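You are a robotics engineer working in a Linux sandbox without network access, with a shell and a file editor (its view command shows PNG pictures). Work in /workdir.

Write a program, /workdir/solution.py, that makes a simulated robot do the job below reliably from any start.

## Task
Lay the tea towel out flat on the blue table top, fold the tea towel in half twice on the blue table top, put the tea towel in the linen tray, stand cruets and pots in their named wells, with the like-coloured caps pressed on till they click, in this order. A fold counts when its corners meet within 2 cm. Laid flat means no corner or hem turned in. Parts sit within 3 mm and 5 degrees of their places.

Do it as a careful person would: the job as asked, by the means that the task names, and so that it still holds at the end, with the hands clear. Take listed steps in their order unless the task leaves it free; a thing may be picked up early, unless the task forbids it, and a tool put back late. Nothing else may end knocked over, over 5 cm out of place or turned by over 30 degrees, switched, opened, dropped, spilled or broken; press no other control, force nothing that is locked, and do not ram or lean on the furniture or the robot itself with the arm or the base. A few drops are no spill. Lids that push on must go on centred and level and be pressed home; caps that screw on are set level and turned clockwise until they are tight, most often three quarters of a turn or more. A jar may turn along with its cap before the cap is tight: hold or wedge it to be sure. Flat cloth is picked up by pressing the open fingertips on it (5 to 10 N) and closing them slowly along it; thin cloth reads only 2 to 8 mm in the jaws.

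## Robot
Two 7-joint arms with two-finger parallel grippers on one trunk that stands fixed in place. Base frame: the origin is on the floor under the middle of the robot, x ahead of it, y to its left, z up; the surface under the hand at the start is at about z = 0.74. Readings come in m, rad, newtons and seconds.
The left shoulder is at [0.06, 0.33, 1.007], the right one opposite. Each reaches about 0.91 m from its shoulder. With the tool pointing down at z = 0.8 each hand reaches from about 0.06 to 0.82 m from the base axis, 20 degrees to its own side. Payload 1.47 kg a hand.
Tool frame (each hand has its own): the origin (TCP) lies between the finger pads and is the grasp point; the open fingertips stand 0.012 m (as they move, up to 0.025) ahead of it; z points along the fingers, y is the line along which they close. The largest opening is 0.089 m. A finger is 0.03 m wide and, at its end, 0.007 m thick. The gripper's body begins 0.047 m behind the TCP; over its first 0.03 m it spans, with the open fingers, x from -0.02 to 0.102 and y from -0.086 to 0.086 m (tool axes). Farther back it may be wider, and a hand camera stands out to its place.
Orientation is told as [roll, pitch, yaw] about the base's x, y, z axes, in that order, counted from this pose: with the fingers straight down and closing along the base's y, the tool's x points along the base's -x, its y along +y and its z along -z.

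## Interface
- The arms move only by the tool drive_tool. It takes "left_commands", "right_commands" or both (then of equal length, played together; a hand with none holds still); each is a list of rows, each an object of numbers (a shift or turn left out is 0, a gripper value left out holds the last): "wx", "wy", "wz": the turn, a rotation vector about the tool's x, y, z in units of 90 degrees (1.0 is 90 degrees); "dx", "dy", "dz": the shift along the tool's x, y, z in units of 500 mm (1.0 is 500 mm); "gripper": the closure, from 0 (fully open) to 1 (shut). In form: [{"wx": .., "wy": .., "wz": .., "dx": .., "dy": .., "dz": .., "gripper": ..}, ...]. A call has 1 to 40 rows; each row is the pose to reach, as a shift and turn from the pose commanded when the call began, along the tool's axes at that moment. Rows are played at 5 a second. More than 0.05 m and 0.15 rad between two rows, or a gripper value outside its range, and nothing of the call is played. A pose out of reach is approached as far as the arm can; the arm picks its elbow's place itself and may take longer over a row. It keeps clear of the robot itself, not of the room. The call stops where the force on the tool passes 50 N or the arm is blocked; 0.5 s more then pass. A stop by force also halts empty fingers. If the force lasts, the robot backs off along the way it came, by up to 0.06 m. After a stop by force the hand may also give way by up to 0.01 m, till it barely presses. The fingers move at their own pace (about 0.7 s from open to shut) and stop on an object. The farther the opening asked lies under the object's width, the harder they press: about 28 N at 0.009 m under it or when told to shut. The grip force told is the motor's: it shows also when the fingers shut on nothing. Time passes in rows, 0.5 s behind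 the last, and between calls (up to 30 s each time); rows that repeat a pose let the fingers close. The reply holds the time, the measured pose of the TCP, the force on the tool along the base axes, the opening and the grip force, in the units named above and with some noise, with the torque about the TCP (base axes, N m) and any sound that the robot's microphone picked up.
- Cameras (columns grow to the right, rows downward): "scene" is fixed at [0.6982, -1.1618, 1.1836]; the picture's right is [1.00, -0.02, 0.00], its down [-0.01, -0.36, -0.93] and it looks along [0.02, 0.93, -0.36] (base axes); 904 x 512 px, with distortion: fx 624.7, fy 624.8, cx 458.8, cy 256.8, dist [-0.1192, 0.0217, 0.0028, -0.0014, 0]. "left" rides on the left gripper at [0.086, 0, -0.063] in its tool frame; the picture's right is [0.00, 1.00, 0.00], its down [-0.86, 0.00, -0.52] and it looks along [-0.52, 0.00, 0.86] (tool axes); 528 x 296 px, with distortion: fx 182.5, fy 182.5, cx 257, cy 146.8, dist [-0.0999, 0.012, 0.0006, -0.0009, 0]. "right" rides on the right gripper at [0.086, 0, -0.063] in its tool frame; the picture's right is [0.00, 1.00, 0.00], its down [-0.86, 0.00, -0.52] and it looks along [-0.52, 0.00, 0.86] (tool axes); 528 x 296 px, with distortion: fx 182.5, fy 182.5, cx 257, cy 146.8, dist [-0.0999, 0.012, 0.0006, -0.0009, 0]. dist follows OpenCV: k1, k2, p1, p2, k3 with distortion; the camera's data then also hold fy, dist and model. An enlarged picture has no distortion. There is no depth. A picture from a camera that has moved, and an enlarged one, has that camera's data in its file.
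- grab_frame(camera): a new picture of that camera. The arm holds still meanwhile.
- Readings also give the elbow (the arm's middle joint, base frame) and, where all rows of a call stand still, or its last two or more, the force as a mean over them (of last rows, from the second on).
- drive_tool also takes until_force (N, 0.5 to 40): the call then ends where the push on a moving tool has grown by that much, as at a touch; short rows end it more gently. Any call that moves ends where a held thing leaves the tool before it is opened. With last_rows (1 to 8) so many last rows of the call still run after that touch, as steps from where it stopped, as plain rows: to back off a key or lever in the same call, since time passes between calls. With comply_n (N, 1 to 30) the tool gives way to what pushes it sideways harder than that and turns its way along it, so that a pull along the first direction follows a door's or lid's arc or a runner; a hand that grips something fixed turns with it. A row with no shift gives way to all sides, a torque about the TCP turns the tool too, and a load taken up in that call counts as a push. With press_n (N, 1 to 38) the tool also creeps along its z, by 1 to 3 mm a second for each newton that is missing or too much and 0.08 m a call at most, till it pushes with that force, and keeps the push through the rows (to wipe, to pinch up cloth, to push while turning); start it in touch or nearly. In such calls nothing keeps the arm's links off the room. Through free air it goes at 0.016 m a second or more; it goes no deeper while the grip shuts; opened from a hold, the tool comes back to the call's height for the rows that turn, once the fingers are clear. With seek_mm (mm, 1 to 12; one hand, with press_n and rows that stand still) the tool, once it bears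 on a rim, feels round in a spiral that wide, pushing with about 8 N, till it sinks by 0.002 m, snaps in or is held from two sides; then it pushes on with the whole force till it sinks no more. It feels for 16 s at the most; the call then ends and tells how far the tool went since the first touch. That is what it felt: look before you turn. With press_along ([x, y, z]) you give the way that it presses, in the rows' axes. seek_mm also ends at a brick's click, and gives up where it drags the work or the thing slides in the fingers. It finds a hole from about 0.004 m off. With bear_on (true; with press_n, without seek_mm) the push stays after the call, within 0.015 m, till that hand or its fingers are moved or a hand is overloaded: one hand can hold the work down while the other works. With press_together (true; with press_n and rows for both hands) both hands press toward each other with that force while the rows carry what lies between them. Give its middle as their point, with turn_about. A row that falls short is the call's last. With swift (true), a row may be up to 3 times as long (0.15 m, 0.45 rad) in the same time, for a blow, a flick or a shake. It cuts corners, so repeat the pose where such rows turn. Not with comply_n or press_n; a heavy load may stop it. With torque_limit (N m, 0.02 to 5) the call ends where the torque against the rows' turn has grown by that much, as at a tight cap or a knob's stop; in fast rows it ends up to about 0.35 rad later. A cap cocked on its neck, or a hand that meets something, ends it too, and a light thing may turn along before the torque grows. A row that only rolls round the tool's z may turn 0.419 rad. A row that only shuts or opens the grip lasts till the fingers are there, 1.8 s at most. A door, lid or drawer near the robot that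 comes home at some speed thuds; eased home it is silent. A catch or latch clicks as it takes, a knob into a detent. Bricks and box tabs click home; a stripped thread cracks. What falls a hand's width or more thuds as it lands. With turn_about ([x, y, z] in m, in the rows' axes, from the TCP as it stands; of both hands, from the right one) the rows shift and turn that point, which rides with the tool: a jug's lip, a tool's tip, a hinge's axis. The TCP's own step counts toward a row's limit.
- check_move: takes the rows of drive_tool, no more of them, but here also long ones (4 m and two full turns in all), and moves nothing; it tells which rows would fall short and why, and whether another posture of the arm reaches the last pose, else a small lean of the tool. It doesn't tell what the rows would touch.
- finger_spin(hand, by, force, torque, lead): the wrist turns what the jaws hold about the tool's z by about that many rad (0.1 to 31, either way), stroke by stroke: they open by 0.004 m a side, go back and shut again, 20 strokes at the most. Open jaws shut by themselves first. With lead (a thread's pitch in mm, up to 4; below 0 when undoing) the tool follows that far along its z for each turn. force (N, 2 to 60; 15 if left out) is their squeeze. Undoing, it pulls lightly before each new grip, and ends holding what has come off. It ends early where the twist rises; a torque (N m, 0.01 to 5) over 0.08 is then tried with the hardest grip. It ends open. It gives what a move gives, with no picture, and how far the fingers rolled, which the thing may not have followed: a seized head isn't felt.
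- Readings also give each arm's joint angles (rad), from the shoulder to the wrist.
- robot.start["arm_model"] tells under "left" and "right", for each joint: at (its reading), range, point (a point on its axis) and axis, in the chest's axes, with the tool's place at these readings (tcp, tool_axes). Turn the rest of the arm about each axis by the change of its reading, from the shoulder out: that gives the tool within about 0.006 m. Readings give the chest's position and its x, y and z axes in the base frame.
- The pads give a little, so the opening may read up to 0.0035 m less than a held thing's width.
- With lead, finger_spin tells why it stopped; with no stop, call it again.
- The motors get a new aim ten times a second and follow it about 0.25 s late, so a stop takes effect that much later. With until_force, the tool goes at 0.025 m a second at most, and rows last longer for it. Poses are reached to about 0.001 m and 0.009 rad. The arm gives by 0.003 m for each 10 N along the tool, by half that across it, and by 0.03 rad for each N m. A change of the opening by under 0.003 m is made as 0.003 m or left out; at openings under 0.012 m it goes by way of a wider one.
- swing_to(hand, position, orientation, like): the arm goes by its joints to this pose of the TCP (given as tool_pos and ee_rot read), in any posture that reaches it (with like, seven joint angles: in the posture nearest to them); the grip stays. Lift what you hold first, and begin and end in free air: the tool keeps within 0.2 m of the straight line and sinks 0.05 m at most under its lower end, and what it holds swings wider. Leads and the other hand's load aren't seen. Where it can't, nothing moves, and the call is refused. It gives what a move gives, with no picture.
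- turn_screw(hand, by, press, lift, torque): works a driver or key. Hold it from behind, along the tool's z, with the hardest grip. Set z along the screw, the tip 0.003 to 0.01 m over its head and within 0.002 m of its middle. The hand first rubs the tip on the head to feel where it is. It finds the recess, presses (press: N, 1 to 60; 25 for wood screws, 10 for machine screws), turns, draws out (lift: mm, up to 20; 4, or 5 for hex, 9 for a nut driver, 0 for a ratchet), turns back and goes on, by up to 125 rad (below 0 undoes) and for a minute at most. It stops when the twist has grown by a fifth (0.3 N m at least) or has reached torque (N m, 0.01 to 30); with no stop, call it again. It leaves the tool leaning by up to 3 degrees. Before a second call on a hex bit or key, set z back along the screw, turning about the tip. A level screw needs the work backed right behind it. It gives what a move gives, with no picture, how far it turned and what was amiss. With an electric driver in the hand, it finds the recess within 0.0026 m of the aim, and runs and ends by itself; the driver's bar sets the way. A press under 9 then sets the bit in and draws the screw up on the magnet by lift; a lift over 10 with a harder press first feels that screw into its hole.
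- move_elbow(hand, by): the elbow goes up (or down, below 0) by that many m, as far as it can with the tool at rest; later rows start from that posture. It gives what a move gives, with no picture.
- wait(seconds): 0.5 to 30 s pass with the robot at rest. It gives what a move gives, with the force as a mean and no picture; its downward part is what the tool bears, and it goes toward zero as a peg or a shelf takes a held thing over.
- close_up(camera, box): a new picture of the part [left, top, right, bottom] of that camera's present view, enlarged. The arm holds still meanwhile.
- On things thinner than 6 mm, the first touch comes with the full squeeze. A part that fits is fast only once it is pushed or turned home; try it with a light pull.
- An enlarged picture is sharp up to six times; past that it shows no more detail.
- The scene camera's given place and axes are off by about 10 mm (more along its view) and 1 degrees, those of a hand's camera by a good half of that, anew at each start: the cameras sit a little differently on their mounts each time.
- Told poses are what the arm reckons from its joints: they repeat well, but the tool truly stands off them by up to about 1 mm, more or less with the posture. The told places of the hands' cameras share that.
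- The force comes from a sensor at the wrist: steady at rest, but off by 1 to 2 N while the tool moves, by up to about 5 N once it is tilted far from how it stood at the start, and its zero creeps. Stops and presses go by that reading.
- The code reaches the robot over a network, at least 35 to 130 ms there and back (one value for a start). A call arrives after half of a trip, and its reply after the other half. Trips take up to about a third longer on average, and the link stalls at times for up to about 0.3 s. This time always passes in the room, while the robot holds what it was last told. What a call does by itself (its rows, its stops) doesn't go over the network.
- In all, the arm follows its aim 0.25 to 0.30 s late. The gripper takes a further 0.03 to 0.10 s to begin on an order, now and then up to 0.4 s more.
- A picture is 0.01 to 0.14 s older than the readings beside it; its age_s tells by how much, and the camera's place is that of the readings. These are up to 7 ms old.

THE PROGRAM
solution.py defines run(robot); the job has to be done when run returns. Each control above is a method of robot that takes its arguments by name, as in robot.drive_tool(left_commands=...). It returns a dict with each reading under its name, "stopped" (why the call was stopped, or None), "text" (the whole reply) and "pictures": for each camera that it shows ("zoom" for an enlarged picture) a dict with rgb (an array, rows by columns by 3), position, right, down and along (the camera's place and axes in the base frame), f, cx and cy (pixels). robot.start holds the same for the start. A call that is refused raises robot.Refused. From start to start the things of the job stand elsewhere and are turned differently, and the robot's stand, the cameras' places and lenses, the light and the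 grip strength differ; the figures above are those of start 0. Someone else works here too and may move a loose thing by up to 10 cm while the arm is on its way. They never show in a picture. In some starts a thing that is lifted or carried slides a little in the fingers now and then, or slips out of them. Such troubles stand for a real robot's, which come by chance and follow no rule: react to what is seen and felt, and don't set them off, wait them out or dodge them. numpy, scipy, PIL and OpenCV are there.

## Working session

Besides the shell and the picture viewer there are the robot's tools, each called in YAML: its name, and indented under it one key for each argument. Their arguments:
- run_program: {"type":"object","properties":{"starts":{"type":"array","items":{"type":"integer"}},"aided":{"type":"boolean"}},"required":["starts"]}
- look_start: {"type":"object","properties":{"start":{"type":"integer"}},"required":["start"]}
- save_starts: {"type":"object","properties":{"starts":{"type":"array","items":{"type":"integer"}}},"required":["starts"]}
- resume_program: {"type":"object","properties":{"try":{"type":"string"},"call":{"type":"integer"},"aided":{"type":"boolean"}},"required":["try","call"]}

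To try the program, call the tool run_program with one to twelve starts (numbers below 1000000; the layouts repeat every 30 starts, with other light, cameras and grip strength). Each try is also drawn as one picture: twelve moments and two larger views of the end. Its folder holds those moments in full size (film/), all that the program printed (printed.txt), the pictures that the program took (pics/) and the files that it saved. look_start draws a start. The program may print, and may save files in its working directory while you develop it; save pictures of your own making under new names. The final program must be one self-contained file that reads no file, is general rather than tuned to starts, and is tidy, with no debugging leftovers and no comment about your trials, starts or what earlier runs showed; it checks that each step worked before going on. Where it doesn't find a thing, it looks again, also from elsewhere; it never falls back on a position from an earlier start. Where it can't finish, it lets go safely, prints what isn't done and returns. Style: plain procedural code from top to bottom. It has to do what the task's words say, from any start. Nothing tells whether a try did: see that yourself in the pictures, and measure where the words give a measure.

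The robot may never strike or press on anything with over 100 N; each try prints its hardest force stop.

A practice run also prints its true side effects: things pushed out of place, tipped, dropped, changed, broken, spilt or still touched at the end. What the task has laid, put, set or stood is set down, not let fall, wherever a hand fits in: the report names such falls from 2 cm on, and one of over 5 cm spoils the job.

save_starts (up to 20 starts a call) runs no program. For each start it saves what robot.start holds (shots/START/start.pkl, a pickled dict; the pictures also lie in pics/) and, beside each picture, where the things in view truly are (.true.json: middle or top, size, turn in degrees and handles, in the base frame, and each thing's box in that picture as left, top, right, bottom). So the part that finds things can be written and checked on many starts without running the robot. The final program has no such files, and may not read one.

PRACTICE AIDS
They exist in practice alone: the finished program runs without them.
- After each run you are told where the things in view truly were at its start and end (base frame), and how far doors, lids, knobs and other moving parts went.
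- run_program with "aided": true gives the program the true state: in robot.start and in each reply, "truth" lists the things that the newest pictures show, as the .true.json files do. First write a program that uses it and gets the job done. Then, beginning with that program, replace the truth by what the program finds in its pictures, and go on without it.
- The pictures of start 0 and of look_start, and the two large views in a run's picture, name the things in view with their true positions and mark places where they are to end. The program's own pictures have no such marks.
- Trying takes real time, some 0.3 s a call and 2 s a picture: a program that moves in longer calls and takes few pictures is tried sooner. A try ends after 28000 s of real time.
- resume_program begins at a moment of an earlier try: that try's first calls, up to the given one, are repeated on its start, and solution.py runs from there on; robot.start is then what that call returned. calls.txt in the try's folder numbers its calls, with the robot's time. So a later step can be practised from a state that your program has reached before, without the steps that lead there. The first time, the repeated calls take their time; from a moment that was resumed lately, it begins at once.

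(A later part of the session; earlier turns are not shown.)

run_program:
  starts: [0,1,2,3,4,5]
  aided: true

```text
start 0: the program ran to its end; ended at 14 s after 20 calls; force stops 0; side effects: none; picture: runs/005_start0/film.png
truly, at the start (base frame, m): tea towel middle [0.587, -0.026, 0.761], its own corners [[0.717, -0.022, 0.742], [0.633, 0.023, 0.741], [0.48, -0.128, 0.743], [0.536, -0.037, 0.765]], 20% lying open; blue table top top [0.73, -0.05, 0.74], turned 90.0 degrees; linen tray top [0.635, 0.284, 0.745], turned -169.0 degrees; wooden cruet stand middle [0.7, -0.28, 0.752], turned -64.0 degrees; oil cruet middle [0.447, -0.491, 0.791], turned -36.0 degrees; vinegar cruet middle [0.532, -0.456, 0.791], turned 26.0 degrees; salt pot middle [0.447, -0.415, 0.77], turned 53.0 degrees; pepper pot middle [0.502, -0.56, 0.77], turned 71.0 degrees; green cruet cap middle [0.485, -0.32, 0.75], turned 74.0 degrees; purple cruet cap middle [0.532, -0.201, 0.75], turned -57.0 degrees; linen tray middle [0.635, 0.284, 0.765], turned -169.0 degrees; red thumb nut middle [0.52, -0.69, 0.748], turned 90.0 degrees; red thumb nut middle [0.61, -0.69, 0.748], turned 90.0 degrees
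truly, at the end (base frame, m): tea towel middle [0.587, -0.026, 0.761], its own corners [[0.717, -0.022, 0.742], [0.633, 0.023, 0.741], [0.48, -0.128, 0.743], [0.536, -0.037, 0.765]], 20% lying open; blue table top top [0.73, -0.05, 0.74], turned 90.0 degrees; linen tray top [0.635, 0.284, 0.745], turned -169.0 degrees; wooden cruet stand middle [0.7, -0.28, 0.752], turned -64.0 degrees; oil cruet middle [0.447, -0.491, 0.791], turned -36.0 degrees; vinegar cruet middle [0.532, -0.456, 0.791], turned 26.0 degrees; salt pot middle [0.447, -0.415, 0.77], turned 53.0 degrees; pepper pot middle [0.502, -0.56, 0.77], turned 71.0 degrees; green cruet cap middle [0.485, -0.32, 0.75], turned 74.0 degrees; purple cruet cap middle [0.532, -0.201, 0.75], turned -57.0 degrees; red thumb nut middle [0.52, -0.69, 0.748], turned 90.0 degrees; red thumb nut middle [0.61, -0.69, 0.748], turned 90.0 degrees; linen tray middle [0.635, 0.284, 0.765], turned -169.0 degrees; silver trough middle [0.5, -0.753, 0.748], turned -90.0 degrees
 t 2.9 real 5 stop None pics []
    left [0.4802, 0.2203, 1.1197] [0.0, -0.002, 1.571] F [0.0, -0.2, -0.5] gap 0.0887 0.0
    right [0.4803, -0.3303, 1.1196] [0.0, 0.001, 1.574] F [0.2, -0.1, -0.3] gap 0.0887 0.0
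    towel [[0.717, -0.022, 0.742], [0.633, 0.023, 0.741], [0.48, -0.128, 0.743], [0.536, -0.037, 0.765]] 0.2 0.813
 t 5.9 real 12 stop None pics []
    left [0.4996, 0.2196, 1.1504] [0.007, 0.262, -3.136] F [0.1, 0.1, 0.2] gap 0.0887 0.1
    right [0.4996, -0.2996, 1.1503] [0.002, 0.258, 3.138] F [0.0, -0.4, 0.3] gap 0.0887 0.1
    towel [[0.717, -0.022, 0.742], [0.633, 0.023, 0.741], [0.48, -0.128, 0.743], [0.536, -0.037, 0.765]] 0.2 0.813
t: 5.9
left_tool_pos: [0.4996, 0.2196, 1.1504]
left_ee_rot: [0.007, 0.262, -3.136]
left_force: [0.1, 0.1, 0.2]
left_ft_torque: [-0.02, 0.02, 0.01]
left_finger_gap: 0.0887
left_grip_force: 0.1
left_joint angles: [-0.274, -0.305, 0.45, 1.871, 0.096, 1.288, 0.166]
left_elbow: [0.025, 0.2958, 1.3008]
right_tool_pos: [0.4996, -0.2996, 1.1503]
right_ee_rot: [0.002, 0.258, 3.138]
right_force: [0.0, -0.4, 0.3]
right_ft_torque: [0.05, 0.02, 0.02]
right_finger_gap: 0.0887
right_grip_force: 0.1
right_joint angles: [-0.431, -0.347, 0.405, 1.909, 0.145, 1.293, -0.047]
right_elbow: [0.0188, -0.289, 1.2991]
left joints allow a turn about the tool's z of: [3.316, -3.665]
right joints allow a turn about the tool's z of: [3.84, -3.142]
chest position: [-0.0002, -0.0001, 1.0071]
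chest axes: [[1.0, 0.0, 0.0], [0.0, 1.0, 0.0001], [0.0, -0.0001, 1.0]]
 t 9.2 real 20 stop None pics []
    left [0.5565, 0.075, 0.9991] [-0.004, 0.208, 3.138] F [0.0, 0.2, 0.2] gap 0.0887 0.1
    right [0.6511, -0.3991, 0.93] [-0.007, 0.442, 3.14] F [-0.1, 0.1, 0.3] gap 0.0887 0.1
    towel [[0.717, -0.022, 0.742], [0.633, 0.023, 0.741], [0.48, -0.128, 0.743], [0.536, -0.037, 0.765]] 0.2 0.813
 t 11.0 real 24 stop None pics []
    left [0.5574, -0.0254, 1.0001] [-0.004, 0.208, 3.138] F [-0.2, 0.4, -0.1] gap 0.0887 0.1
    right [0.6502, -0.3001, 0.9303] [0.002, 0.433, 3.14] F [0.1, -0.1, 0.4] gap 0.0887 0.0
    towel [[0.717, -0.022, 0.742], [0.633, 0.023, 0.741], [0.48, -0.128, 0.743], [0.536, -0.037, 0.765]] 0.2 0.813
 t 14.2 real 35 stop None pics []
    left [0.5574, -0.0251, 1.0003] [-0.004, 0.208, 3.138] F [0.0, 0.2, 0.3] gap 0.0887 0.1
    right [0.5, -0.4208, 1.0] [0.006, 0.006, -2.086] F [0.1, -0.2, 0.5] gap 0.0887 0.0
    towel [[0.717, -0.022, 0.742], [0.633, 0.023, 0.741], [0.48, -0.128, 0.743], [0.536, -0.037, 0.765]] 0.2 0.813

start 1: the program ran to its end; ended at 14 s after 20 calls; force stops 0; side effects: none; picture: runs/005_start1/film.png
truly, at the start (base frame, m): tea towel middle [0.617, 0.092, 0.762], its own corners [[0.741, 0.092, 0.742], [0.657, 0.135, 0.741], [0.49, 0.009, 0.776], [0.575, 0.096, 0.78]], 18% lying open; blue table top top [0.73, 0.05, 0.74], turned 90.0 degrees; linen tray top [0.691, 0.447, 0.745], turned 178.0 degrees; wooden cruet stand middle [0.772, -0.218, 0.752], turned 110.0 degrees; oil cruet middle [0.485, -0.371, 0.791], turned -10.0 degrees; vinegar cruet middle [0.595, -0.367, 0.791], turned -153.0 degrees; salt pot middle [0.779, -0.397, 0.77], turned 6.0 degrees; pepper pot middle [0.43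, -0.164, 0.77], turned 32.0 degrees; green cruet cap middle [0.505, -0.17, 0.75], turned -157.0 degrees; purple cruet cap middle [0.569, -0.434, 0.75], turned -77.0 degrees; silver trough middle [0.5, -0.653, 0.748], turned -90.0 degrees; red thumb nut middle [0.52, -0.59, 0.748], turned 90.0 degrees; silver trough middle [0.5, -0.719, 0.748], turned -90.0 degrees; silver trough middle [0.5, -0.785, 0.748], turned -90.0 degrees; red thumb nut middle [0.61, -0.59, 0.748], turned 90.0 degrees
truly, at the end (base frame, m): tea towel middle [0.617, 0.092, 0.762], its own corners [[0.741, 0.092, 0.742], [0.657, 0.135, 0.741], [0.49, 0.009, 0.776], [0.575, 0.096, 0.78]], 18% lying open; blue table top top [0.73, 0.05, 0.74], turned 90.0 degrees; linen tray top [0.691, 0.447, 0.745], turned 178.0 degrees; wooden cruet stand middle [0.772, -0.218, 0.752], turned 110.0 degrees; oil cruet middle [0.485, -0.371, 0.791], turned -10.0 degrees; vinegar cruet middle [0.595, -0.367, 0.791], turned -153.0 degrees; salt pot middle [0.779, -0.397, 0.77], turned 6.0 degrees; pepper pot middle [0.43, -0.164, 0.77], turned 32.0 degrees; green cruet cap middle [0.505, -0.17, 0.75], turned -157.0 degrees; purple cruet cap middle [0.569, -0.434, 0.75], turned -77.0 degrees; red thumb nut middle [0.52, -0.59, 0.748], turned 90.0 degrees; red thumb nut middle [0.61, -0.59, 0.748], turned 90.0 degrees; silver trough middle [0.5, -0.653, 0.748], turned -90.0 degrees; silver trough middle [0.68, -0.653, 0.748], turned -90.0 degrees; silver trough middle [0.5, -0.719, 0.748], turned -90.0 degrees; silver trough middle [0.68, -0.719, 0.748], turned -90.0 degrees
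 t 2.8 real 4 stop None pics []
    left [0.4798, 0.2198, 1.1199] [0.002, -0.002, 1.571] F [-0.1, -0.9, -0.1] gap 0.0888 0.1
    right [0.4805, -0.33, 1.1196] [0.004, 0.005, 1.573] F [0.0, -0.5, 0.0] gap 0.0888 0.2
    towel [[0.741, 0.092, 0.742], [0.657, 0.135, 0.741], [0.49, 0.009, 0.776], [0.575, 0.096, 0.78]] 0.18 0.802
 t 5.7 real 10 stop None pics []
    left [0.5005, 0.2207, 1.1507] [0.002, 0.263, 3.14] F [-0.4, -0.5, -0.4] gap 0.0888 0.0
    right [0.4995, -0.2997, 1.1506] [-0.005, 0.267, -3.142] F [-0.3, -0.3, 0.3] gap 0.0888 0.1
    towel [[0.741, 0.092, 0.742], [0.657, 0.135, 0.741], [0.49, 0.009, 0.776], [0.575, 0.096, 0.78]] 0.18 0.802
t: 5.7
left_tool_pos: [0.5005, 0.2207, 1.1507]
left_ee_rot: [0.002, 0.263, 3.14]
left_force: [-0.4, -0.5, -0.4]
left_ft_torque: [0.07, -0.1, 0.02]
left_finger_gap: 0.0888
left_grip_force: 0.0
left_joint angles: [0.311, -0.269, -0.026, 1.871, -0.082, 1.285, 0.295]
left_elbow: [0.0351, 0.3399, 1.3031]
right_tool_pos: [0.4995, -0.2997, 1.1506]
right_ee_rot: [-0.005, 0.267, -3.142]
right_force: [-0.3, -0.3, 0.3]
right_ft_torque: [0.05, -0.04, 0.01]
right_finger_gap: 0.0888
right_grip_force: 0.1
right_joint angles: [-0.29, -0.339, 0.291, 1.923, 0.105, 1.278, -0.019]
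right_elbow: [0.016, -0.3012, 1.3]
left joints allow a turn about the tool's z of: [3.491, -2.793]
right joints allow a turn about the tool's z of: [3.84, -3.142]
chest position: [-0.0, 0.0001, 1.0071]
chest axes: [[1.0, 0.0, 0.0], [0.0, 1.0, 0.0], [0.0, 0.0, 1.0]]
 t 9.0 real 18 stop None pics []
    left [0.5864, 0.1921, 0.999] [0.002, 0.21, -3.142] F [-0.2, -0.5, 0.4] gap 0.0888 0.1
    right [0.7218, -0.4019, 0.9305] [0.002, 0.431, 3.142] F [0.1, 0.0, -0.1] gap 0.0888 0.0
    towel [[0.741, 0.092, 0.742], [0.657, 0.135, 0.741], [0.49, 0.009, 0.776], [0.575, 0.096, 0.78]] 0.18 0.802
 t 11.2 real 23 stop None pics []
    left [0.5875, 0.0918, 1.0002] [0.0, 0.21, -3.14] F [-0.4, -0.5, -0.1] gap 0.0888 0.0
    right [0.722, -0.2999, 0.9297] [0.0, 0.439, 3.14] F [0.1, -0.2, -0.2] gap 0.0888 0.0
    towel [[0.741, 0.092, 0.742], [0.657, 0.135, 0.741], [0.49, 0.009, 0.776], [0.575, 0.096, 0.78]] 0.18 0.802
 t 14.0 real 32 stop None pics []
    left [0.5875, 0.0916, 1.0002] [0.0, 0.21, -3.14] F [-0.1, -0.2, 0.2] gap 0.0888 0.1
    right [0.4998, -0.4201, 0.9994] [0.006, 0.002, -2.095] F [0.2, -0.2, -0.1] gap 0.0888 0.0
    towel [[0.741, 0.092, 0.742], [0.657, 0.135, 0.741], [0.49, 0.009, 0.776], [0.575, 0.096, 0.78]] 0.18 0.802

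start 2: the program ran to its end; ended at 17 s after 20 calls; force stops 0; side effects: none; picture: runs/005_start2/film.png
truly, at the start (base frame, m): tea towel middle [0.581, -0.034, 0.762], its own corners [[0.698, -0.042, 0.741], [0.631, 0.011, 0.741], [0.455, -0.114, 0.741], [0.541, -0.016, 0.796]], 19% lying open; blue table top top [0.68, 0.0, 0.74], turned 90.0 degrees; linen tray top [0.63, 0.384, 0.745], turned 176.0 degrees; wooden cruet stand middle [0.738, -0.421, 0.752], turned 144.0 degrees; oil cruet middle [0.618, -0.153, 0.791], turned -157.0 degrees; vinegar cruet middle [0.442, -0.494, 0.791], turned 171.0 degrees; salt pot middle [0.415, -0.425, 0.77], turned 157.0 degrees; pepper pot middle [0.45, -0.314, 0.77], turned -113.0 degrees; green cruet cap middle [0.458, -0.241, 0.75], turned -139.0 degrees; purple cruet cap middle [0.523, -0.406, 0.75], turned 154.0 degrees; red thumb nut middle [0.47, -0.64, 0.748], turned 90.0 degrees; red thumb nut middle [0.56, -0.64, 0.748], turned 90.0 degrees; silver trough middle [0.45, -0.703, 0.748], turned -90.0 degrees; linen tray middle [0.63, 0.384, 0.765], turned 176.0 degrees
truly, at the end (base frame, m): tea towel middle [0.581, -0.034, 0.762], its own corners [[0.698, -0.042, 0.741], [0.631, 0.011, 0.741], [0.455, -0.114, 0.741], [0.541, -0.016, 0.796]], 19% lying open; blue table top top [0.68, 0.0, 0.74], turned 90.0 degrees; linen tray top [0.63, 0.384, 0.745], turned 176.0 degrees; wooden cruet stand middle [0.738, -0.421, 0.752], turned 144.0 degrees; oil cruet middle [0.618, -0.153, 0.791], turned -157.0 degrees; vinegar cruet middle [0.442, -0.494, 0.791], turned 171.0 degrees; salt pot middle [0.415, -0.425, 0.77], turned 157.0 degrees; pepper pot middle [0.45, -0.314,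 0.77], turned -113.0 degrees; green cruet cap middle [0.458, -0.241, 0.75], turned -139.0 degrees; purple cruet cap middle [0.523, -0.406, 0.75], turned 154.0 degrees; red thumb nut middle [0.47, -0.64, 0.748], turned 90.0 degrees; red thumb nut middle [0.56, -0.64, 0.748], turned 90.0 degrees; silver trough middle [0.45, -0.703, 0.748], turned -90.0 degrees; silver trough middle [0.63, -0.703, 0.748], turned -90.0 degrees; silver trough middle [0.45, -0.769, 0.748], turned -90.0 degrees
 t 3.0 real 5 stop None pics []
    left [0.4801, 0.2206, 1.1206] [-0.004, 0.0, 1.571] F [0.0, -0.3, 0.5] gap 0.0887 0.1
    right [0.4802, -0.3296, 1.1204] [-0.002, 0.002, 1.571] F [0.1, 0.1, 0.0] gap 0.0887 0.0
    towel [[0.698, -0.042, 0.741], [0.631, 0.011, 0.741], [0.455, -0.114, 0.741], [0.541, -0.016, 0.796]] 0.19 0.8
 t 6.5 real 11 stop None pics []
    left [0.4999, 0.2189, 1.1493] [0.0, 0.258, 3.138] F [0.2, 0.0, -0.2] gap 0.0887 0.1
    right [0.4998, -0.3004, 1.15] [0.0, 0.26, 3.142] F [0.0, -0.8, 0.4] gap 0.0887 0.1
    towel [[0.698, -0.042, 0.741], [0.631, 0.011, 0.741], [0.455, -0.114, 0.741], [0.541, -0.016, 0.796]] 0.19 0.8
t: 6.5
left_tool_pos: [0.4999, 0.2189, 1.1493]
left_ee_rot: [0.0, 0.258, 3.138]
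left_force: [0.2, 0.0, -0.2]
left_ft_torque: [-0.03, 0.02, 0.0]
left_finger_gap: 0.0887
left_grip_force: 0.1
left_joint angles: [0.098, -0.269, 0.154, 1.871, -0.023, 1.286, 0.251]
left_elbow: [0.0319, 0.3251, 1.3031]
right_tool_pos: [0.4998, -0.3004, 1.15]
right_ee_rot: [0.0, 0.26, 3.142]
right_force: [0.0, -0.8, 0.4]
right_ft_torque: [0.13, 0.01, 0.04]
right_finger_gap: 0.0887
right_grip_force: 0.1
right_joint angles: [-0.492, -0.358, 0.45, 1.911, 0.171, 1.295, -0.073]
right_elbow: [0.0201, -0.2819, 1.2979]
left joints allow a turn about the tool's z of: [3.316, -2.967]
right joints allow a turn about the tool's z of: [3.84, -3.142]
chest position: [-0.0001, 0.0, 1.0071]
chest axes: [[1.0, 0.0, 0.0], [0.0, 1.0, 0.0001], [0.0, -0.0001, 1.0]]
 t 10.3 real 19 stop None pics []
    left [0.5514, 0.0664, 1.0005] [0.002, 0.209, -3.14] F [0.0, -0.3, 0.3] gap 0.0887 0.0
    right [0.6884, -0.5199, 0.9297] [-0.002, 0.434, 3.14] F [0.0, -1.0, 0.7] gap 0.0887 0.1
    towel [[0.698, -0.042, 0.741], [0.631, 0.011, 0.741], [0.455, -0.114, 0.741], [0.541, -0.016, 0.796]] 0.19 0.8
 t 12.8 real 25 stop None pics []
    left [0.5509, -0.0338, 0.9994] [0.002, 0.209, -3.14] F [0.3, -0.1, 0.4] gap 0.0887 0.1
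    right [0.6877, -0.4224, 0.9294] [-0.002, 0.434, 3.138] F [0.0, -1.3, 0.7] gap 0.0887 0.0
    towel [[0.698, -0.042, 0.741], [0.631, 0.011, 0.741], [0.455, -0.114, 0.741], [0.541, -0.016, 0.796]] 0.19 0.8
 t 16.9 real 36 stop None pics []
    left [0.5509, -0.0338, 0.9994] [0.002, 0.209, -3.14] F [0.2, 0.0, 0.2] gap 0.0887 0.0
    right [0.4998, -0.4201, 0.9986] [0.005, 0.003, -2.091] F [-0.1, -0.1, 0.2] gap 0.0887 0.0
    towel [[0.698, -0.042, 0.741], [0.631, 0.011, 0.741], [0.455, -0.114, 0.741], [0.541, -0.016, 0.796]] 0.19 0.8

start 3: the program crashed; ended at 8 s after 17 calls; force stops 0; side effects: none; picture: runs/005_start3/film.png
truly, at the start (base frame, m): tea towel middle [0.542, 0.002, 0.76], its own corners [[0.653, 0.053, 0.742], [0.556, 0.077, 0.741], [0.479, -0.133, 0.744], [0.497, 0.016, 0.758]], 19% lying open; blue table top top [0.73, 0.0, 0.74], turned 90.0 degrees; linen tray top [0.672, 0.352, 0.745], turned -157.0 degrees; wooden cruet stand middle [0.814, -0.314, 0.752], turned -67.0 degrees; oil cruet middle [0.555, -0.322, 0.791], turned -89.0 degrees; vinegar cruet middle [0.535, -0.169, 0.791], turned -104.0 degrees; salt pot middle [0.416, -0.474, 0.77], turned 164.0 degrees; pepper pot middle [0.611, -0.409, 0.77], turned 161.0 degrees; green cruet cap middle [0.682, -0.153, 0.75], turned 85.0 degrees; purple cruet cap middle [0.518, -0.236, 0.75], turned 163.0 degrees; red thumb nut middle [0.52, -0.64, 0.748], turned 90.0 degrees; red thumb nut middle [0.61, -0.64, 0.748], turned 90.0 degrees
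truly, at the end (base frame, m): tea towel middle [0.542, 0.002, 0.76], its own corners [[0.653, 0.053, 0.742], [0.556, 0.077, 0.741], [0.479, -0.133, 0.744], [0.497, 0.016, 0.758]], 19% lying open; blue table top top [0.73, 0.0, 0.74], turned 90.0 degrees; linen tray top [0.672, 0.352, 0.745], turned -157.0 degrees; wooden cruet stand middle [0.814, -0.314, 0.752], turned -67.0 degrees; oil cruet middle [0.555, -0.322, 0.791], turned -89.0 degrees; vinegar cruet middle [0.535, -0.169, 0.791], turned -104.0 degrees; salt pot middle [0.416, -0.474, 0.77], turned 164.0 degrees; pepper pot middle [0.611, -0.409, 0.77], turned 161.0 degrees; green cruet cap middle [0.682, -0.153, 0.75], turned 85.0 degrees; purple cruet cap middle [0.518, -0.236, 0.75], turned 163.0 degrees; linen tray middle [0.672, 0.352, 0.765], turned -157.0 degrees
 0.804
t: 5.0
left_tool_pos: [0.457, 0.182, 1.1054]
left_ee_rot: [-0.016, 0.012, 1.276]
left_force: [-0.1, -0.3, -0.1]
left_ft_torque: [0.03, -0.01, 0.01]
left_finger_gap: 0.0888
left_grip_force: 0.1
left_joint angles: [0.463, -0.194, -0.098, 1.854, -0.009, 1.464, -1.499]
left_elbow: [0.0581, 0.3369, 1.305]
right_tool_pos: [0.4711, -0.331, 1.0886]
right_ee_rot: [-0.003, -0.002, 1.049]
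right_force: [-0.1, -0.1, 0.1]
right_ft_torque: [0.01, -0.02, 0.0]
right_finger_gap: 0.0888
right_grip_force: 0.0
right_joint angles: [2.494, -1.684, -0.442, 1.763, -1.436, 2.697, -3.065]
right_elbow: [0.31, -0.491, 1.021]
right hand out of reach, approached as far as the arm can: row 1 (row 1: joint 7 at its end (1 is at the shoulder); short by 0.005 m and 0.14 rad)
left joints allow a turn about the tool's z of: [1.571, -4.538]
right joints allow a turn about the tool's z of: [6.283, 0.0]
chest position: [0.0, -0.0001, 1.007]
chest axes: [[1.0, 0.0, 0.0], [0.0, 1.0, 0.0], [0.0, 0.0, 1.0]]
 t 6.1 real 15 stop None pics []
    left [0.4601, 0.1775, 1.099] [-0.024, 0.019, 1.381] F [0.0, 0.0, -0.2] gap 0.0888 0.0
    right [0.4711, -0.3309, 1.0886] [-0.003, -0.002, 1.049] F [0.0, -0.1, 0.1] gap 0.0888 0.1
    towel [[0.653, 0.053, 0.742], [0.556, 0.077, 0.741], [0.479, -0.133, 0.744], [0.497, 0.016, 0.758]] 0.19 0.804
 t 7.3 real 19 stop None pics []
    left [0.4636, 0.1664, 1.0941] [-0.033, 0.033, 1.482] F [-0.1, 0.1, 0.0] gap 0.0888 0.1
    right [0.4711, -0.3309, 1.0886] [-0.003, -0.002, 1.049] F [-0.1, 0.0, 0.0] gap 0.0888 0.0
    towel [[0.653, 0.053, 0.742], [0.556, 0.077, 0.741], [0.479, -0.133, 0.744], [0.497, 0.016, 0.758]] 0.19 0.804
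Traceback (most recent call last):
  File "solution.py", line 107, in run
    keep(zoom("left", thing(robot.start, "tea towel")["own_corners"][i], 0.05), "corner%d" % i, "left")
         ~~~~^^^^^^^^^^^^^^^^^^^^^^^^^^^^^^^^^^^^^^^^^^^^^^^^^^^^^^^^^^^^^^^^^
  File "solution.py", line 87, in zoom
    return S["robot"].close_up(camera=h, box=box)
           ~~~~~~~~~~~~~~~~~~~^^^^^^^^^^^^^^^^^^^
Refused: -49 is not a number from 0 to 296

start 4: the program ran to its end; ended at 14 s after 20 calls; force stops 0; side effects: none; picture: runs/005_start4/film.png
truly, at the start (base frame, m): tea towel middle [0.581, -0.077, 0.76], its own corners [[0.7, -0.074, 0.743], [0.62, -0.029, 0.741], [0.474, -0.183, 0.749], [0.532, -0.075, 0.779]], 20% lying open; blue table top top [0.68, -0.05, 0.74], turned 90.0 degrees; linen tray top [0.518, 0.336, 0.745], turned 176.0 degrees; wooden cruet stand middle [0.682, -0.293, 0.752], turned 78.0 degrees; oil cruet middle [0.489, -0.485, 0.791], turned 133.0 degrees; vinegar cruet middle [0.389, -0.595, 0.791], turned 31.0 degrees; salt pot middle [0.625, -0.457, 0.77], turned 13.0 degrees; pepper pot middle [0.471, -0.286, 0.77], turned -93.0 degrees; green cruet cap middle [0.414, -0.479, 0.75], turned -149.0 degrees; purple cruet cap middle [0.531, -0.345, 0.75], turned 52.0 degrees; red thumb nut middle [0.47, -0.69, 0.748], turned 90.0 degrees; red thumb nut middle [0.56, -0.69, 0.748], turned 90.0 degrees; silver trough middle [0.45, -0.753, 0.748], turned -90.0 degrees; linen tray middle [0.518, 0.336, 0.765], turned 176.0 degrees
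truly, at the end (base frame, m): tea towel middle [0.581, -0.077, 0.76], its own corners [[0.7, -0.074, 0.743], [0.62, -0.029, 0.741], [0.474, -0.183, 0.749], [0.532, -0.075, 0.779]], 20% lying open; blue table top top [0.68, -0.05, 0.74], turned 90.0 degrees; linen tray top [0.518, 0.336, 0.745], turned 176.0 degrees; wooden cruet stand middle [0.682, -0.293, 0.752], turned 78.0 degrees; oil cruet middle [0.489, -0.485, 0.791], turned 133.0 degrees; vinegar cruet middle [0.389, -0.595, 0.791], turned 31.0 degrees; salt pot middle [0.625, -0.457, 0.77], turned 13.0 degrees; pepper pot middle [0.471, -0.286, 0.77], turned -93.0 degrees; green cruet cap middle [0.414, -0.479, 0.75], turned -149.0 degrees; purple cruet cap middle [0.531, -0.345, 0.75], turned 52.0 degrees; red thumb nut middle [0.47, -0.69, 0.748], turned 90.0 degrees; red thumb nut middle [0.56, -0.69, 0.748], turned 90.0 degrees; silver trough middle [0.45, -0.753, 0.748], turned -90.0 degrees; silver trough middle [0.63, -0.753, 0.748], turned -90.0 degrees
 t 2.9 real 4 stop None pics []
    left [0.4802, 0.2197, 1.1202] [0.002, 0.005, 1.576] F [0.1, 0.0, -0.1] gap 0.0888 0.1
    right [0.4801, -0.33, 1.1204] [-0.002, 0.005, 1.574] F [-0.2, 0.2, -1.3] gap 0.0888 0.0
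    towel [[0.7, -0.074, 0.743], [0.62, -0.029, 0.741], [0.474, -0.183, 0.749], [0.532, -0.075, 0.779]] 0.2 0.809
 t 6.0 real 11 stop None pics []
    left [0.5, 0.2202, 1.1498] [-0.003, 0.262, 3.141] F [0.2, 0.1, 0.0] gap 0.0888 0.0
    right [0.4996, -0.2998, 1.1497] [-0.003, 0.257, 3.135] F [-0.4, -0.2, -1.3] gap 0.0888 0.0
    towel [[0.7, -0.074, 0.743], [0.62, -0.029, 0.741], [0.474, -0.183, 0.749], [0.532, -0.075, 0.779]] 0.2 0.809
t: 6.0
left_tool_pos: [0.5, 0.2202, 1.1498]
left_ee_rot: [-0.003, 0.262, 3.141]
left_force: [0.2, 0.1, 0.0]
left_ft_torque: [-0.01, 0.02, -0.01]
left_finger_gap: 0.0888
left_grip_force: 0.0
left_joint angles: [0.08, -0.272, 0.166, 1.873, -0.023, 1.283, 0.251]
left_elbow: [0.031, 0.3241, 1.3031]
right_tool_pos: [0.4996, -0.2998, 1.1497]
right_ee_rot: [-0.003, 0.257, 3.135]
right_force: [-0.4, -0.2, -1.3]
right_ft_torque: [0.03, -0.1, 0.02]
right_finger_gap: 0.0888
right_grip_force: 0.0
right_joint angles: [-0.45, -0.349, 0.419, 1.911, 0.155, 1.295, -0.052]
right_elbow: [0.019, -0.2868, 1.299]
left joints allow a turn about the tool's z of: [3.316, -2.967]
right joints allow a turn about the tool's z of: [3.84, -3.142]
chest position: [-0.0, -0.0, 1.007]
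chest axes: [[1.0, 0.0, 0.0], [0.0, 1.0, 0.0], [0.0, 0.0, 1.0]]
 t 9.2 real 19 stop None pics []
    left [0.5499, 0.0236, 1.0004] [-0.004, 0.216, 3.136] F [0.2, -0.1, -0.1] gap 0.0888 0.0
    right [0.6328, -0.3991, 0.9297] [0.002, 0.436, -3.136] F [-0.4, -0.4, -1.4] gap 0.0888 0.2
    towel [[0.7, -0.074, 0.743], [0.62, -0.029, 0.741], [0.474, -0.183, 0.749], [0.532, -0.075, 0.779]] 0.2 0.809
 t 10.9 real 24 stop None pics []
    left [0.5514, -0.0773, 1.0001] [0.003, 0.204, -3.142] F [-0.1, 0.0, -0.3] gap 0.0888 0.0
    right [0.6333, -0.3014, 0.9311] [0.002, 0.438, 3.138] F [0.0, -0.4, -1.7] gap 0.0888 0.0
    towel [[0.7, -0.074, 0.743], [0.62, -0.029, 0.741], [0.474, -0.183, 0.749], [0.532, -0.075, 0.779]] 0.2 0.809
 t 14.0 real 34 stop None pics []
    left [0.5511, -0.077, 1.0] [0.005, 0.206, 3.141] F [0.0, 0.1, -0.1] gap 0.0888 0.1
    right [0.4992, -0.4197, 0.9994] [-0.002, 0.005, -2.095] F [0.5, 0.3, -0.8] gap 0.0888 0.1
    towel [[0.7, -0.074, 0.743], [0.62, -0.029, 0.741], [0.474, -0.183, 0.749], [0.532, -0.075, 0.779]] 0.2 0.809

start 5: the program crashed; ended at 7 s after 17 calls; force stops 0; side effects: none; picture: runs/005_start5/film.png
truly, at the start (base frame, m): tea towel middle [0.383, -0.003, 0.76], its own corners [[0.509, 0.019, 0.742], [0.419, 0.047, 0.741], [0.277, -0.126, 0.745], [0.336, -0.026, 0.758]], 20% lying open; blue table top top [0.58, 0.05, 0.74], turned 90.0 degrees; linen tray top [0.564, 0.334, 0.745], turned -156.0 degrees; wooden cruet stand middle [0.679, -0.36, 0.752], turned 118.0 degrees; oil cruet middle [0.326, -0.401, 0.791], turned 71.0 degrees; vinegar cruet middle [0.297, -0.152, 0.791], turned 153.0 degrees; salt pot middle [0.468, -0.351, 0.77], turned -114.0 degrees; pepper pot middle [0.517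, -0.095, 0.77], turned -41.0 degrees; green cruet cap middle [0.491, -0.227, 0.75], turned 52.0 degrees; purple cruet cap middle [0.343, -0.222, 0.75], turned 53.0 degrees; linen tray middle [0.564, 0.334, 0.765], turned -156.0 degrees
truly, at the end (base frame, m): tea towel middle [0.383, -0.003, 0.76], its own corners [[0.509, 0.019, 0.742], [0.419, 0.047, 0.741], [0.277, -0.126, 0.745], [0.336, -0.026, 0.758]], 20% lying open; blue table top top [0.58, 0.05, 0.74], turned 90.0 degrees; linen tray top [0.564, 0.334, 0.745], turned -156.0 degrees; wooden cruet stand middle [0.679, -0.36, 0.752], turned 118.0 degrees; oil cruet middle [0.326, -0.401, 0.791], turned 71.0 degrees; vinegar cruet middle [0.297, -0.152, 0.791], turned 153.0 degrees; salt pot middle [0.468, -0.351, 0.77], turned -114.0 degrees; pepper pot middle [0.517, -0.095, 0.77], turned -41.0 degrees; green cruet cap middle [0.491, -0.227, 0.75], turned 52.0 degrees; purple cruet cap middle [0.343, -0.222, 0.75], turned 53.0 degrees; linen tray middle [0.564, 0.334, 0.765], turned -156.0 degrees
6, 0.758]] 0.2 0.805
t: 3.7
left_tool_pos: [0.4774, 0.1981, 1.1007]
left_ee_rot: [-0.019, 0.017, 1.414]
left_force: [0.0, -0.3, 0.5]
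left_ft_torque: [0.05, 0.0, 0.0]
left_finger_gap: 0.0887
left_grip_force: 0.1
left_joint angles: [0.318, -0.15, -0.017, 1.827, 0.012, 1.445, -1.428]
left_elbow: [0.068, 0.3279, 1.305]
right_tool_pos: [0.4651, -0.3047, 1.108]
right_ee_rot: [-0.004, 0.0, 1.122]
right_force: [0.1, -0.1, -0.1]
right_ft_torque: [0.02, 0.02, 0.0]
right_finger_gap: 0.0887
right_grip_force: 0.1
right_joint angles: [2.562, -1.625, -0.431, 1.714, -1.401, 2.704, -3.06]
right_elbow: [0.3189, -0.473, 1.0389]
right hand out of reach, approached as far as the arm can: row 1 (row 1: joint 7 at its end (1 is at the shoulder); short by 0.004 m and 0.14 rad)
left joints allow a turn about the tool's z of: [1.571, -4.538]
right joints allow a turn about the tool's z of: [6.283, 0.0]
chest position: [-0.0, 0.0, 1.0071]
chest axes: [[1.0, 0.0, 0.0], [0.0, 1.0, 0.0], [0.0, 0.0, 1.0]]
 t 4.9 real 13 stop None pics []
    left [0.4699, 0.1918, 1.0942] [-0.028, 0.022, 1.524] F [0.6, -0.1, 0.0] gap 0.0887 0.1
    right [0.4652, -0.3047, 1.1079] [-0.003, 0.0, 1.124] F [-0.1, -0.2, -0.3] gap 0.0887 0.1
    towel [[0.509, 0.019, 0.742], [0.419, 0.047, 0.741], [0.277, -0.126, 0.745], [0.336, -0.026, 0.758]] 0.2 0.805
 t 6.1 real 19 stop None pics []
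    left [0.4618, 0.1797, 1.0885] [-0.03, 0.033, 1.627] F [0.4, -0.2, 0.3] gap 0.0887 0.1
    right [0.4652, -0.3046, 1.108] [-0.003, 0.0, 1.124] F [-0.2, -0.1, 0.0] gap 0.0887 0.2
    towel [[0.509, 0.019, 0.742], [0.419, 0.047, 0.741], [0.277, -0.126, 0.745], [0.336, -0.026, 0.758]] 0.2 0.805
Traceback (most recent call last):
  File "solution.py", line 107, in run
    keep(zoom("left", thing(robot.start, "tea towel")["own_corners"][i], 0.05), "corner%d" % i, "left")
         ~~~~^^^^^^^^^^^^^^^^^^^^^^^^^^^^^^^^^^^^^^^^^^^^^^^^^^^^^^^^^^^^^^^^^
  File "solution.py", line 87, in zoom
    return S["robot"].close_up(camera=h, box=box)
           ~~~~~~~~~~~~~~~~~~~^^^^^^^^^^^^^^^^^^^
Refused: -42 is not a number from 0 to 296
```

```bash
cd /workdir; ls runs runs/005_start0; grep real runs/005_start*/printed.txt | tail -30
```

```text
runs:
002_start1
004_start0
005_start0
005_start1
005_start2
005_start3
005_start4
005_start5

runs/005_start0:
calls.txt
film
film.png
pics
printed.txt
shots.pkl
solution.py
runs/005_start0/printed.txt: t 2.9 real 5 stop None pics []
runs/005_start0/printed.txt: t 5.9 real 12 stop None pics []
runs/005_start0/printed.txt: t 9.2 real 20 stop None pics []
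runs/005_start0/printed.txt: t 11.0 real 24 stop None pics []
runs/005_start0/printed.txt: t 14.2 real 35 stop None pics []
runs/005_start1/printed.txt: t 2.8 real 4 stop None pics []
runs/005_start1/printed.txt: t 5.7 real 10 stop None pics []
runs/005_start1/printed.txt: t 9.0 real 18 stop None pics []
runs/005_start1/printed.txt: t 11.2 real 23 stop None pics []
runs/005_start1/printed.txt: t 14.0 real 32 stop None pics []
runs/005_start2/printed.txt: t 3.0 real 5 stop None pics []
runs/005_start2/printed.txt: t 6.5 real 11 stop None pics []
runs/005_start2/printed.txt: t 10.3 real 19 stop None pics []
runs/005_start2/printed.txt: t 12.8 real 25 stop None pics []
runs/005_start2/printed.txt: t 16.9 real 36 stop None pics []
runs/005_start3/printed.txt: t 3.1 real 5 stop None pics []
runs/005_start3/printed.txt: t 5.0 real 10 stop None pics []
runs/005_start3/printed.txt: t 6.1 real 15 stop None pics []
runs/005_start3/printed.txt: t 7.3 real 19 stop None pics []
runs/005_start4/printed.txt: t 2.9 real 4 stop None pics []
runs/005_start4/printed.txt: t 6.0 real 11 stop None pics []
runs/005_start4/printed.txt: t 9.2 real 19 stop None pics []
runs/005_start4/printed.txt: t 10.9 real 24 stop None pics []
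runs/005_start4/printed.txt: t 14.0 real 34 stop None pics []
runs/005_start5/printed.txt: t 2.6 real 5 stop None pics []
runs/005_start5/printed.txt: t 3.7 real 9 stop None pics []
runs/005_start5/printed.txt: t 4.9 real 13 stop None pics []
runs/005_start5/printed.txt: t 6.1 real 19 stop None pics []
```

```bash
cd /workdir; for s in 0 1 2 3 4 5; do stat -c '%y %n' runs/005_start$s/film.png runs/005_start$s/solution.py runs/005_start$s/pics/002_left.png 2>/dev/null| cut -c12-19,36-; done; python3 - <<'E'
import pickle,numpy as np,cv2
for s in range(30):
    st=pickle.load(open(f'shots/{s}/start.pkl','rb'))
    print(s,np.round(st['left_joint angles'],1),np.round(st['right_joint angles'],1))
rows=[]
for s in (0,1,2,4):
    sh=pickle.load(open(f'runs/005_start{s}/shots.pkl','rb'))
    t=[p for p in sh if p['tag']=='towel'][1]['rgb']
    cs=[p['rgb'][:,116:412] for p in sh if p['tag'].startswith('corner')]
    rows.append(np.hstack([t]+cs))
cv2.imwrite('v.png',np.vstack(rows)[...,::-1])
E
```

```text
00:00:00 runs/005_start0/film.png
12:07:04 runs/005_start0/solution.py
00:00:00 runs/005_start0/pics/002_left.png
00:00:00 runs/005_start1/film.png
12:07:04 runs/005_start1/solution.py
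00:00:00 runs/005_start1/pics/002_left.png
00:00:00 runs/005_start2/film.png
12:07:05 runs/005_start2/solution.py
00:00:00 runs/005_start2/pics/002_left.png
00:00:00 runs/005_start3/film.png
12:07:08 runs/005_start3/solution.py
00:00:00 runs/005_start3/pics/002_left.png
00:00:00 runs/005_start4/film.png
12:07:05 runs/005_start4/solution.py
00:00:00 runs/005_start4/pics/002_left.png
00:00:00 runs/005_start5/film.png
12:07:03 runs/005_start5/solution.py
00:00:00 runs/005_start5/pics/002_left.png
0 [ 0.1  0.3  0.6  1.5 -0.2  1.4 -2.5] [-1.  -0.5  0.7  2.3  0.3  1.2  2.8]
1 [ 0.7 -0.2 -0.2  2.1 -0.1  1.2 -2.7] [-1.  -0.3  0.1  2.   0.   1.4  2.2]
2 [ 0.5  0.1  0.2  1.9 -0.   1.2 -2.5] [-1.1 -0.3  0.8  1.9  0.2  1.4  2.7]
3 [ 0.7 -0.2 -0.   2.  -0.   1.3 -2.5] [ 1.2 -0.6 -0.9  2.1 -0.5  1.4 -2.7]
4 [ 0.5  0.1  0.2  1.7 -0.   1.4 -2.5] [-1.  -0.4  0.7  2.3  0.3  1.2  2.7]
5 [ 0.5 -0.   0.1  2.   0.   1.2 -2.6] [ 1.6 -0.8 -0.9  2.  -0.6  1.6 -2.3]
6 [ 1.4 -0.4 -1.   2.2 -0.3  1.2 -2.6] [-0.8 -0.3 -0.1  2.2 -0.   1.2  2.3]
7 [ 0.5 -0.1  0.1  2.1  0.   1.1 -2.6] [ 1.3 -0.3 -1.1  2.  -0.3  1.3 -2.8]
8 [ 1.1 -0.5 -0.4  2.1 -0.2  1.5 -2.4] [ 1.3 -0.6 -0.8  2.1 -0.4  1.5 -2.4]
9 [ 0.1  0.1  0.4  1.8 -0.1  1.2 -2.6] [-1.1 -0.7  0.7  2.2  0.5  1.5  2.6]
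10 [ 0.1  0.1  0.4  1.7 -0.   1.3 -2.6] [ 1.5 -0.8 -0.9  2.1 -0.6  1.6 -2.4]
11 [ 0.7 -0.2 -0.   1.9 -0.   1.4 -2.5] [ 1.3 -0.8 -0.7  2.2 -0.5  1.6 -2.4]
12 [ 0.6 -0.1  0.1  1.8  0.   1.4 -2.4] [ 1.3 -0.8 -0.7  2.2 -0.5  1.7 -2.4]
13 [ 0.9 -0.2 -0.4  2.  -0.1  1.4 -2.6] [ 1.3 -0.7 -0.7  2.1 -0.4  1.6 -2.4]
14 [ 0.7 -0.2 -0.2  2.1 -0.   1.2 -2.7] [ 1.5 -0.4 -0.9  2.1 -0.3  1.3 -2.5]
15 [ 0.5  0.2  0.2  1.7 -0.   1.3 -2.4] [-1.2 -0.3  0.1  2.1  0.   1.4  2. ]
16 [ 0.6 -0.2  0.1  1.9  0.   1.3 -2.4] [ 1.3 -0.8 -0.7  2.1 -0.5  1.6 -2.4]
17 [ 0.6 -0.2  0.1  1.9  0.   1.4 -2.5] [ 1.3 -0.8 -0.7  2.1 -0.5  1.6 -2.4]
18 [ 0.5 -0.   0.1  1.9  0.   1.3 -2.6] [-1.  -0.2  0.7  1.8  0.1  1.4  2.8]
19 [ 0.6 -0.2  0.1  1.9  0.   1.4 -2.5] [ 1.1 -0.8 -0.7  2.1 -0.5  1.7 -2.6]
20 [ 0.3  0.   0.2  1.9 -0.   1.2 -2.6] [ 1.4 -0.6 -0.8  2.  -0.4  1.5 -2.4]
21 [ 0.7 -0.2 -0.2  2.2 -0.   1.1 -2.6] [ 1.6 -0.7 -1.   2.1 -0.6  1.6 -2.3]
22 [ 2.2 -0.7 -1.7  1.7 -0.7  1.4 -2.5] [ 1.4 -0.5 -0.8  2.1 -0.4  1.5 -2.4]
23 [ 0.7 -0.2 -0.2  2.1 -0.1  1.3 -2.7] [ 1.4 -0.6 -0.8  2.1 -0.4  1.6 -2.4]
24 [ 0.6 -0.1  0.2  1.9  0.   1.3 -2.4] [-1.  -0.4  0.8  2.2  0.3  1.3  2.8]
25 [ 0.7 -0.1  0.   1.8  0.   1.4 -2.4] [-1.2 -0.6  0.9  2.   0.4  1.5  2.7]
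26 [ 0.3  0.   0.2  1.8 -0.   1.3 -2.7] [ 1.3 -0.8 -0.7  2.1 -0.5  1.6 -2.4]
27 [ 0.4  0.1  0.2  1.9 -0.   1.2 -2.5] [-1.2 -0.6  0.8  2.1  0.4  1.4  2.5]
28 [ 0.5 -0.1  0.   1.9  0.   1.3 -2.6] [ 1.3 -0.7 -0.7  2.1 -0.5  1.6 -2.4]
29 [ 0.4  0.1  0.2  1.7 -0.   1.4 -2.5] [ 1.4 -0.8 -0.8  2.1 -0.5  1.7 -2.5]
```

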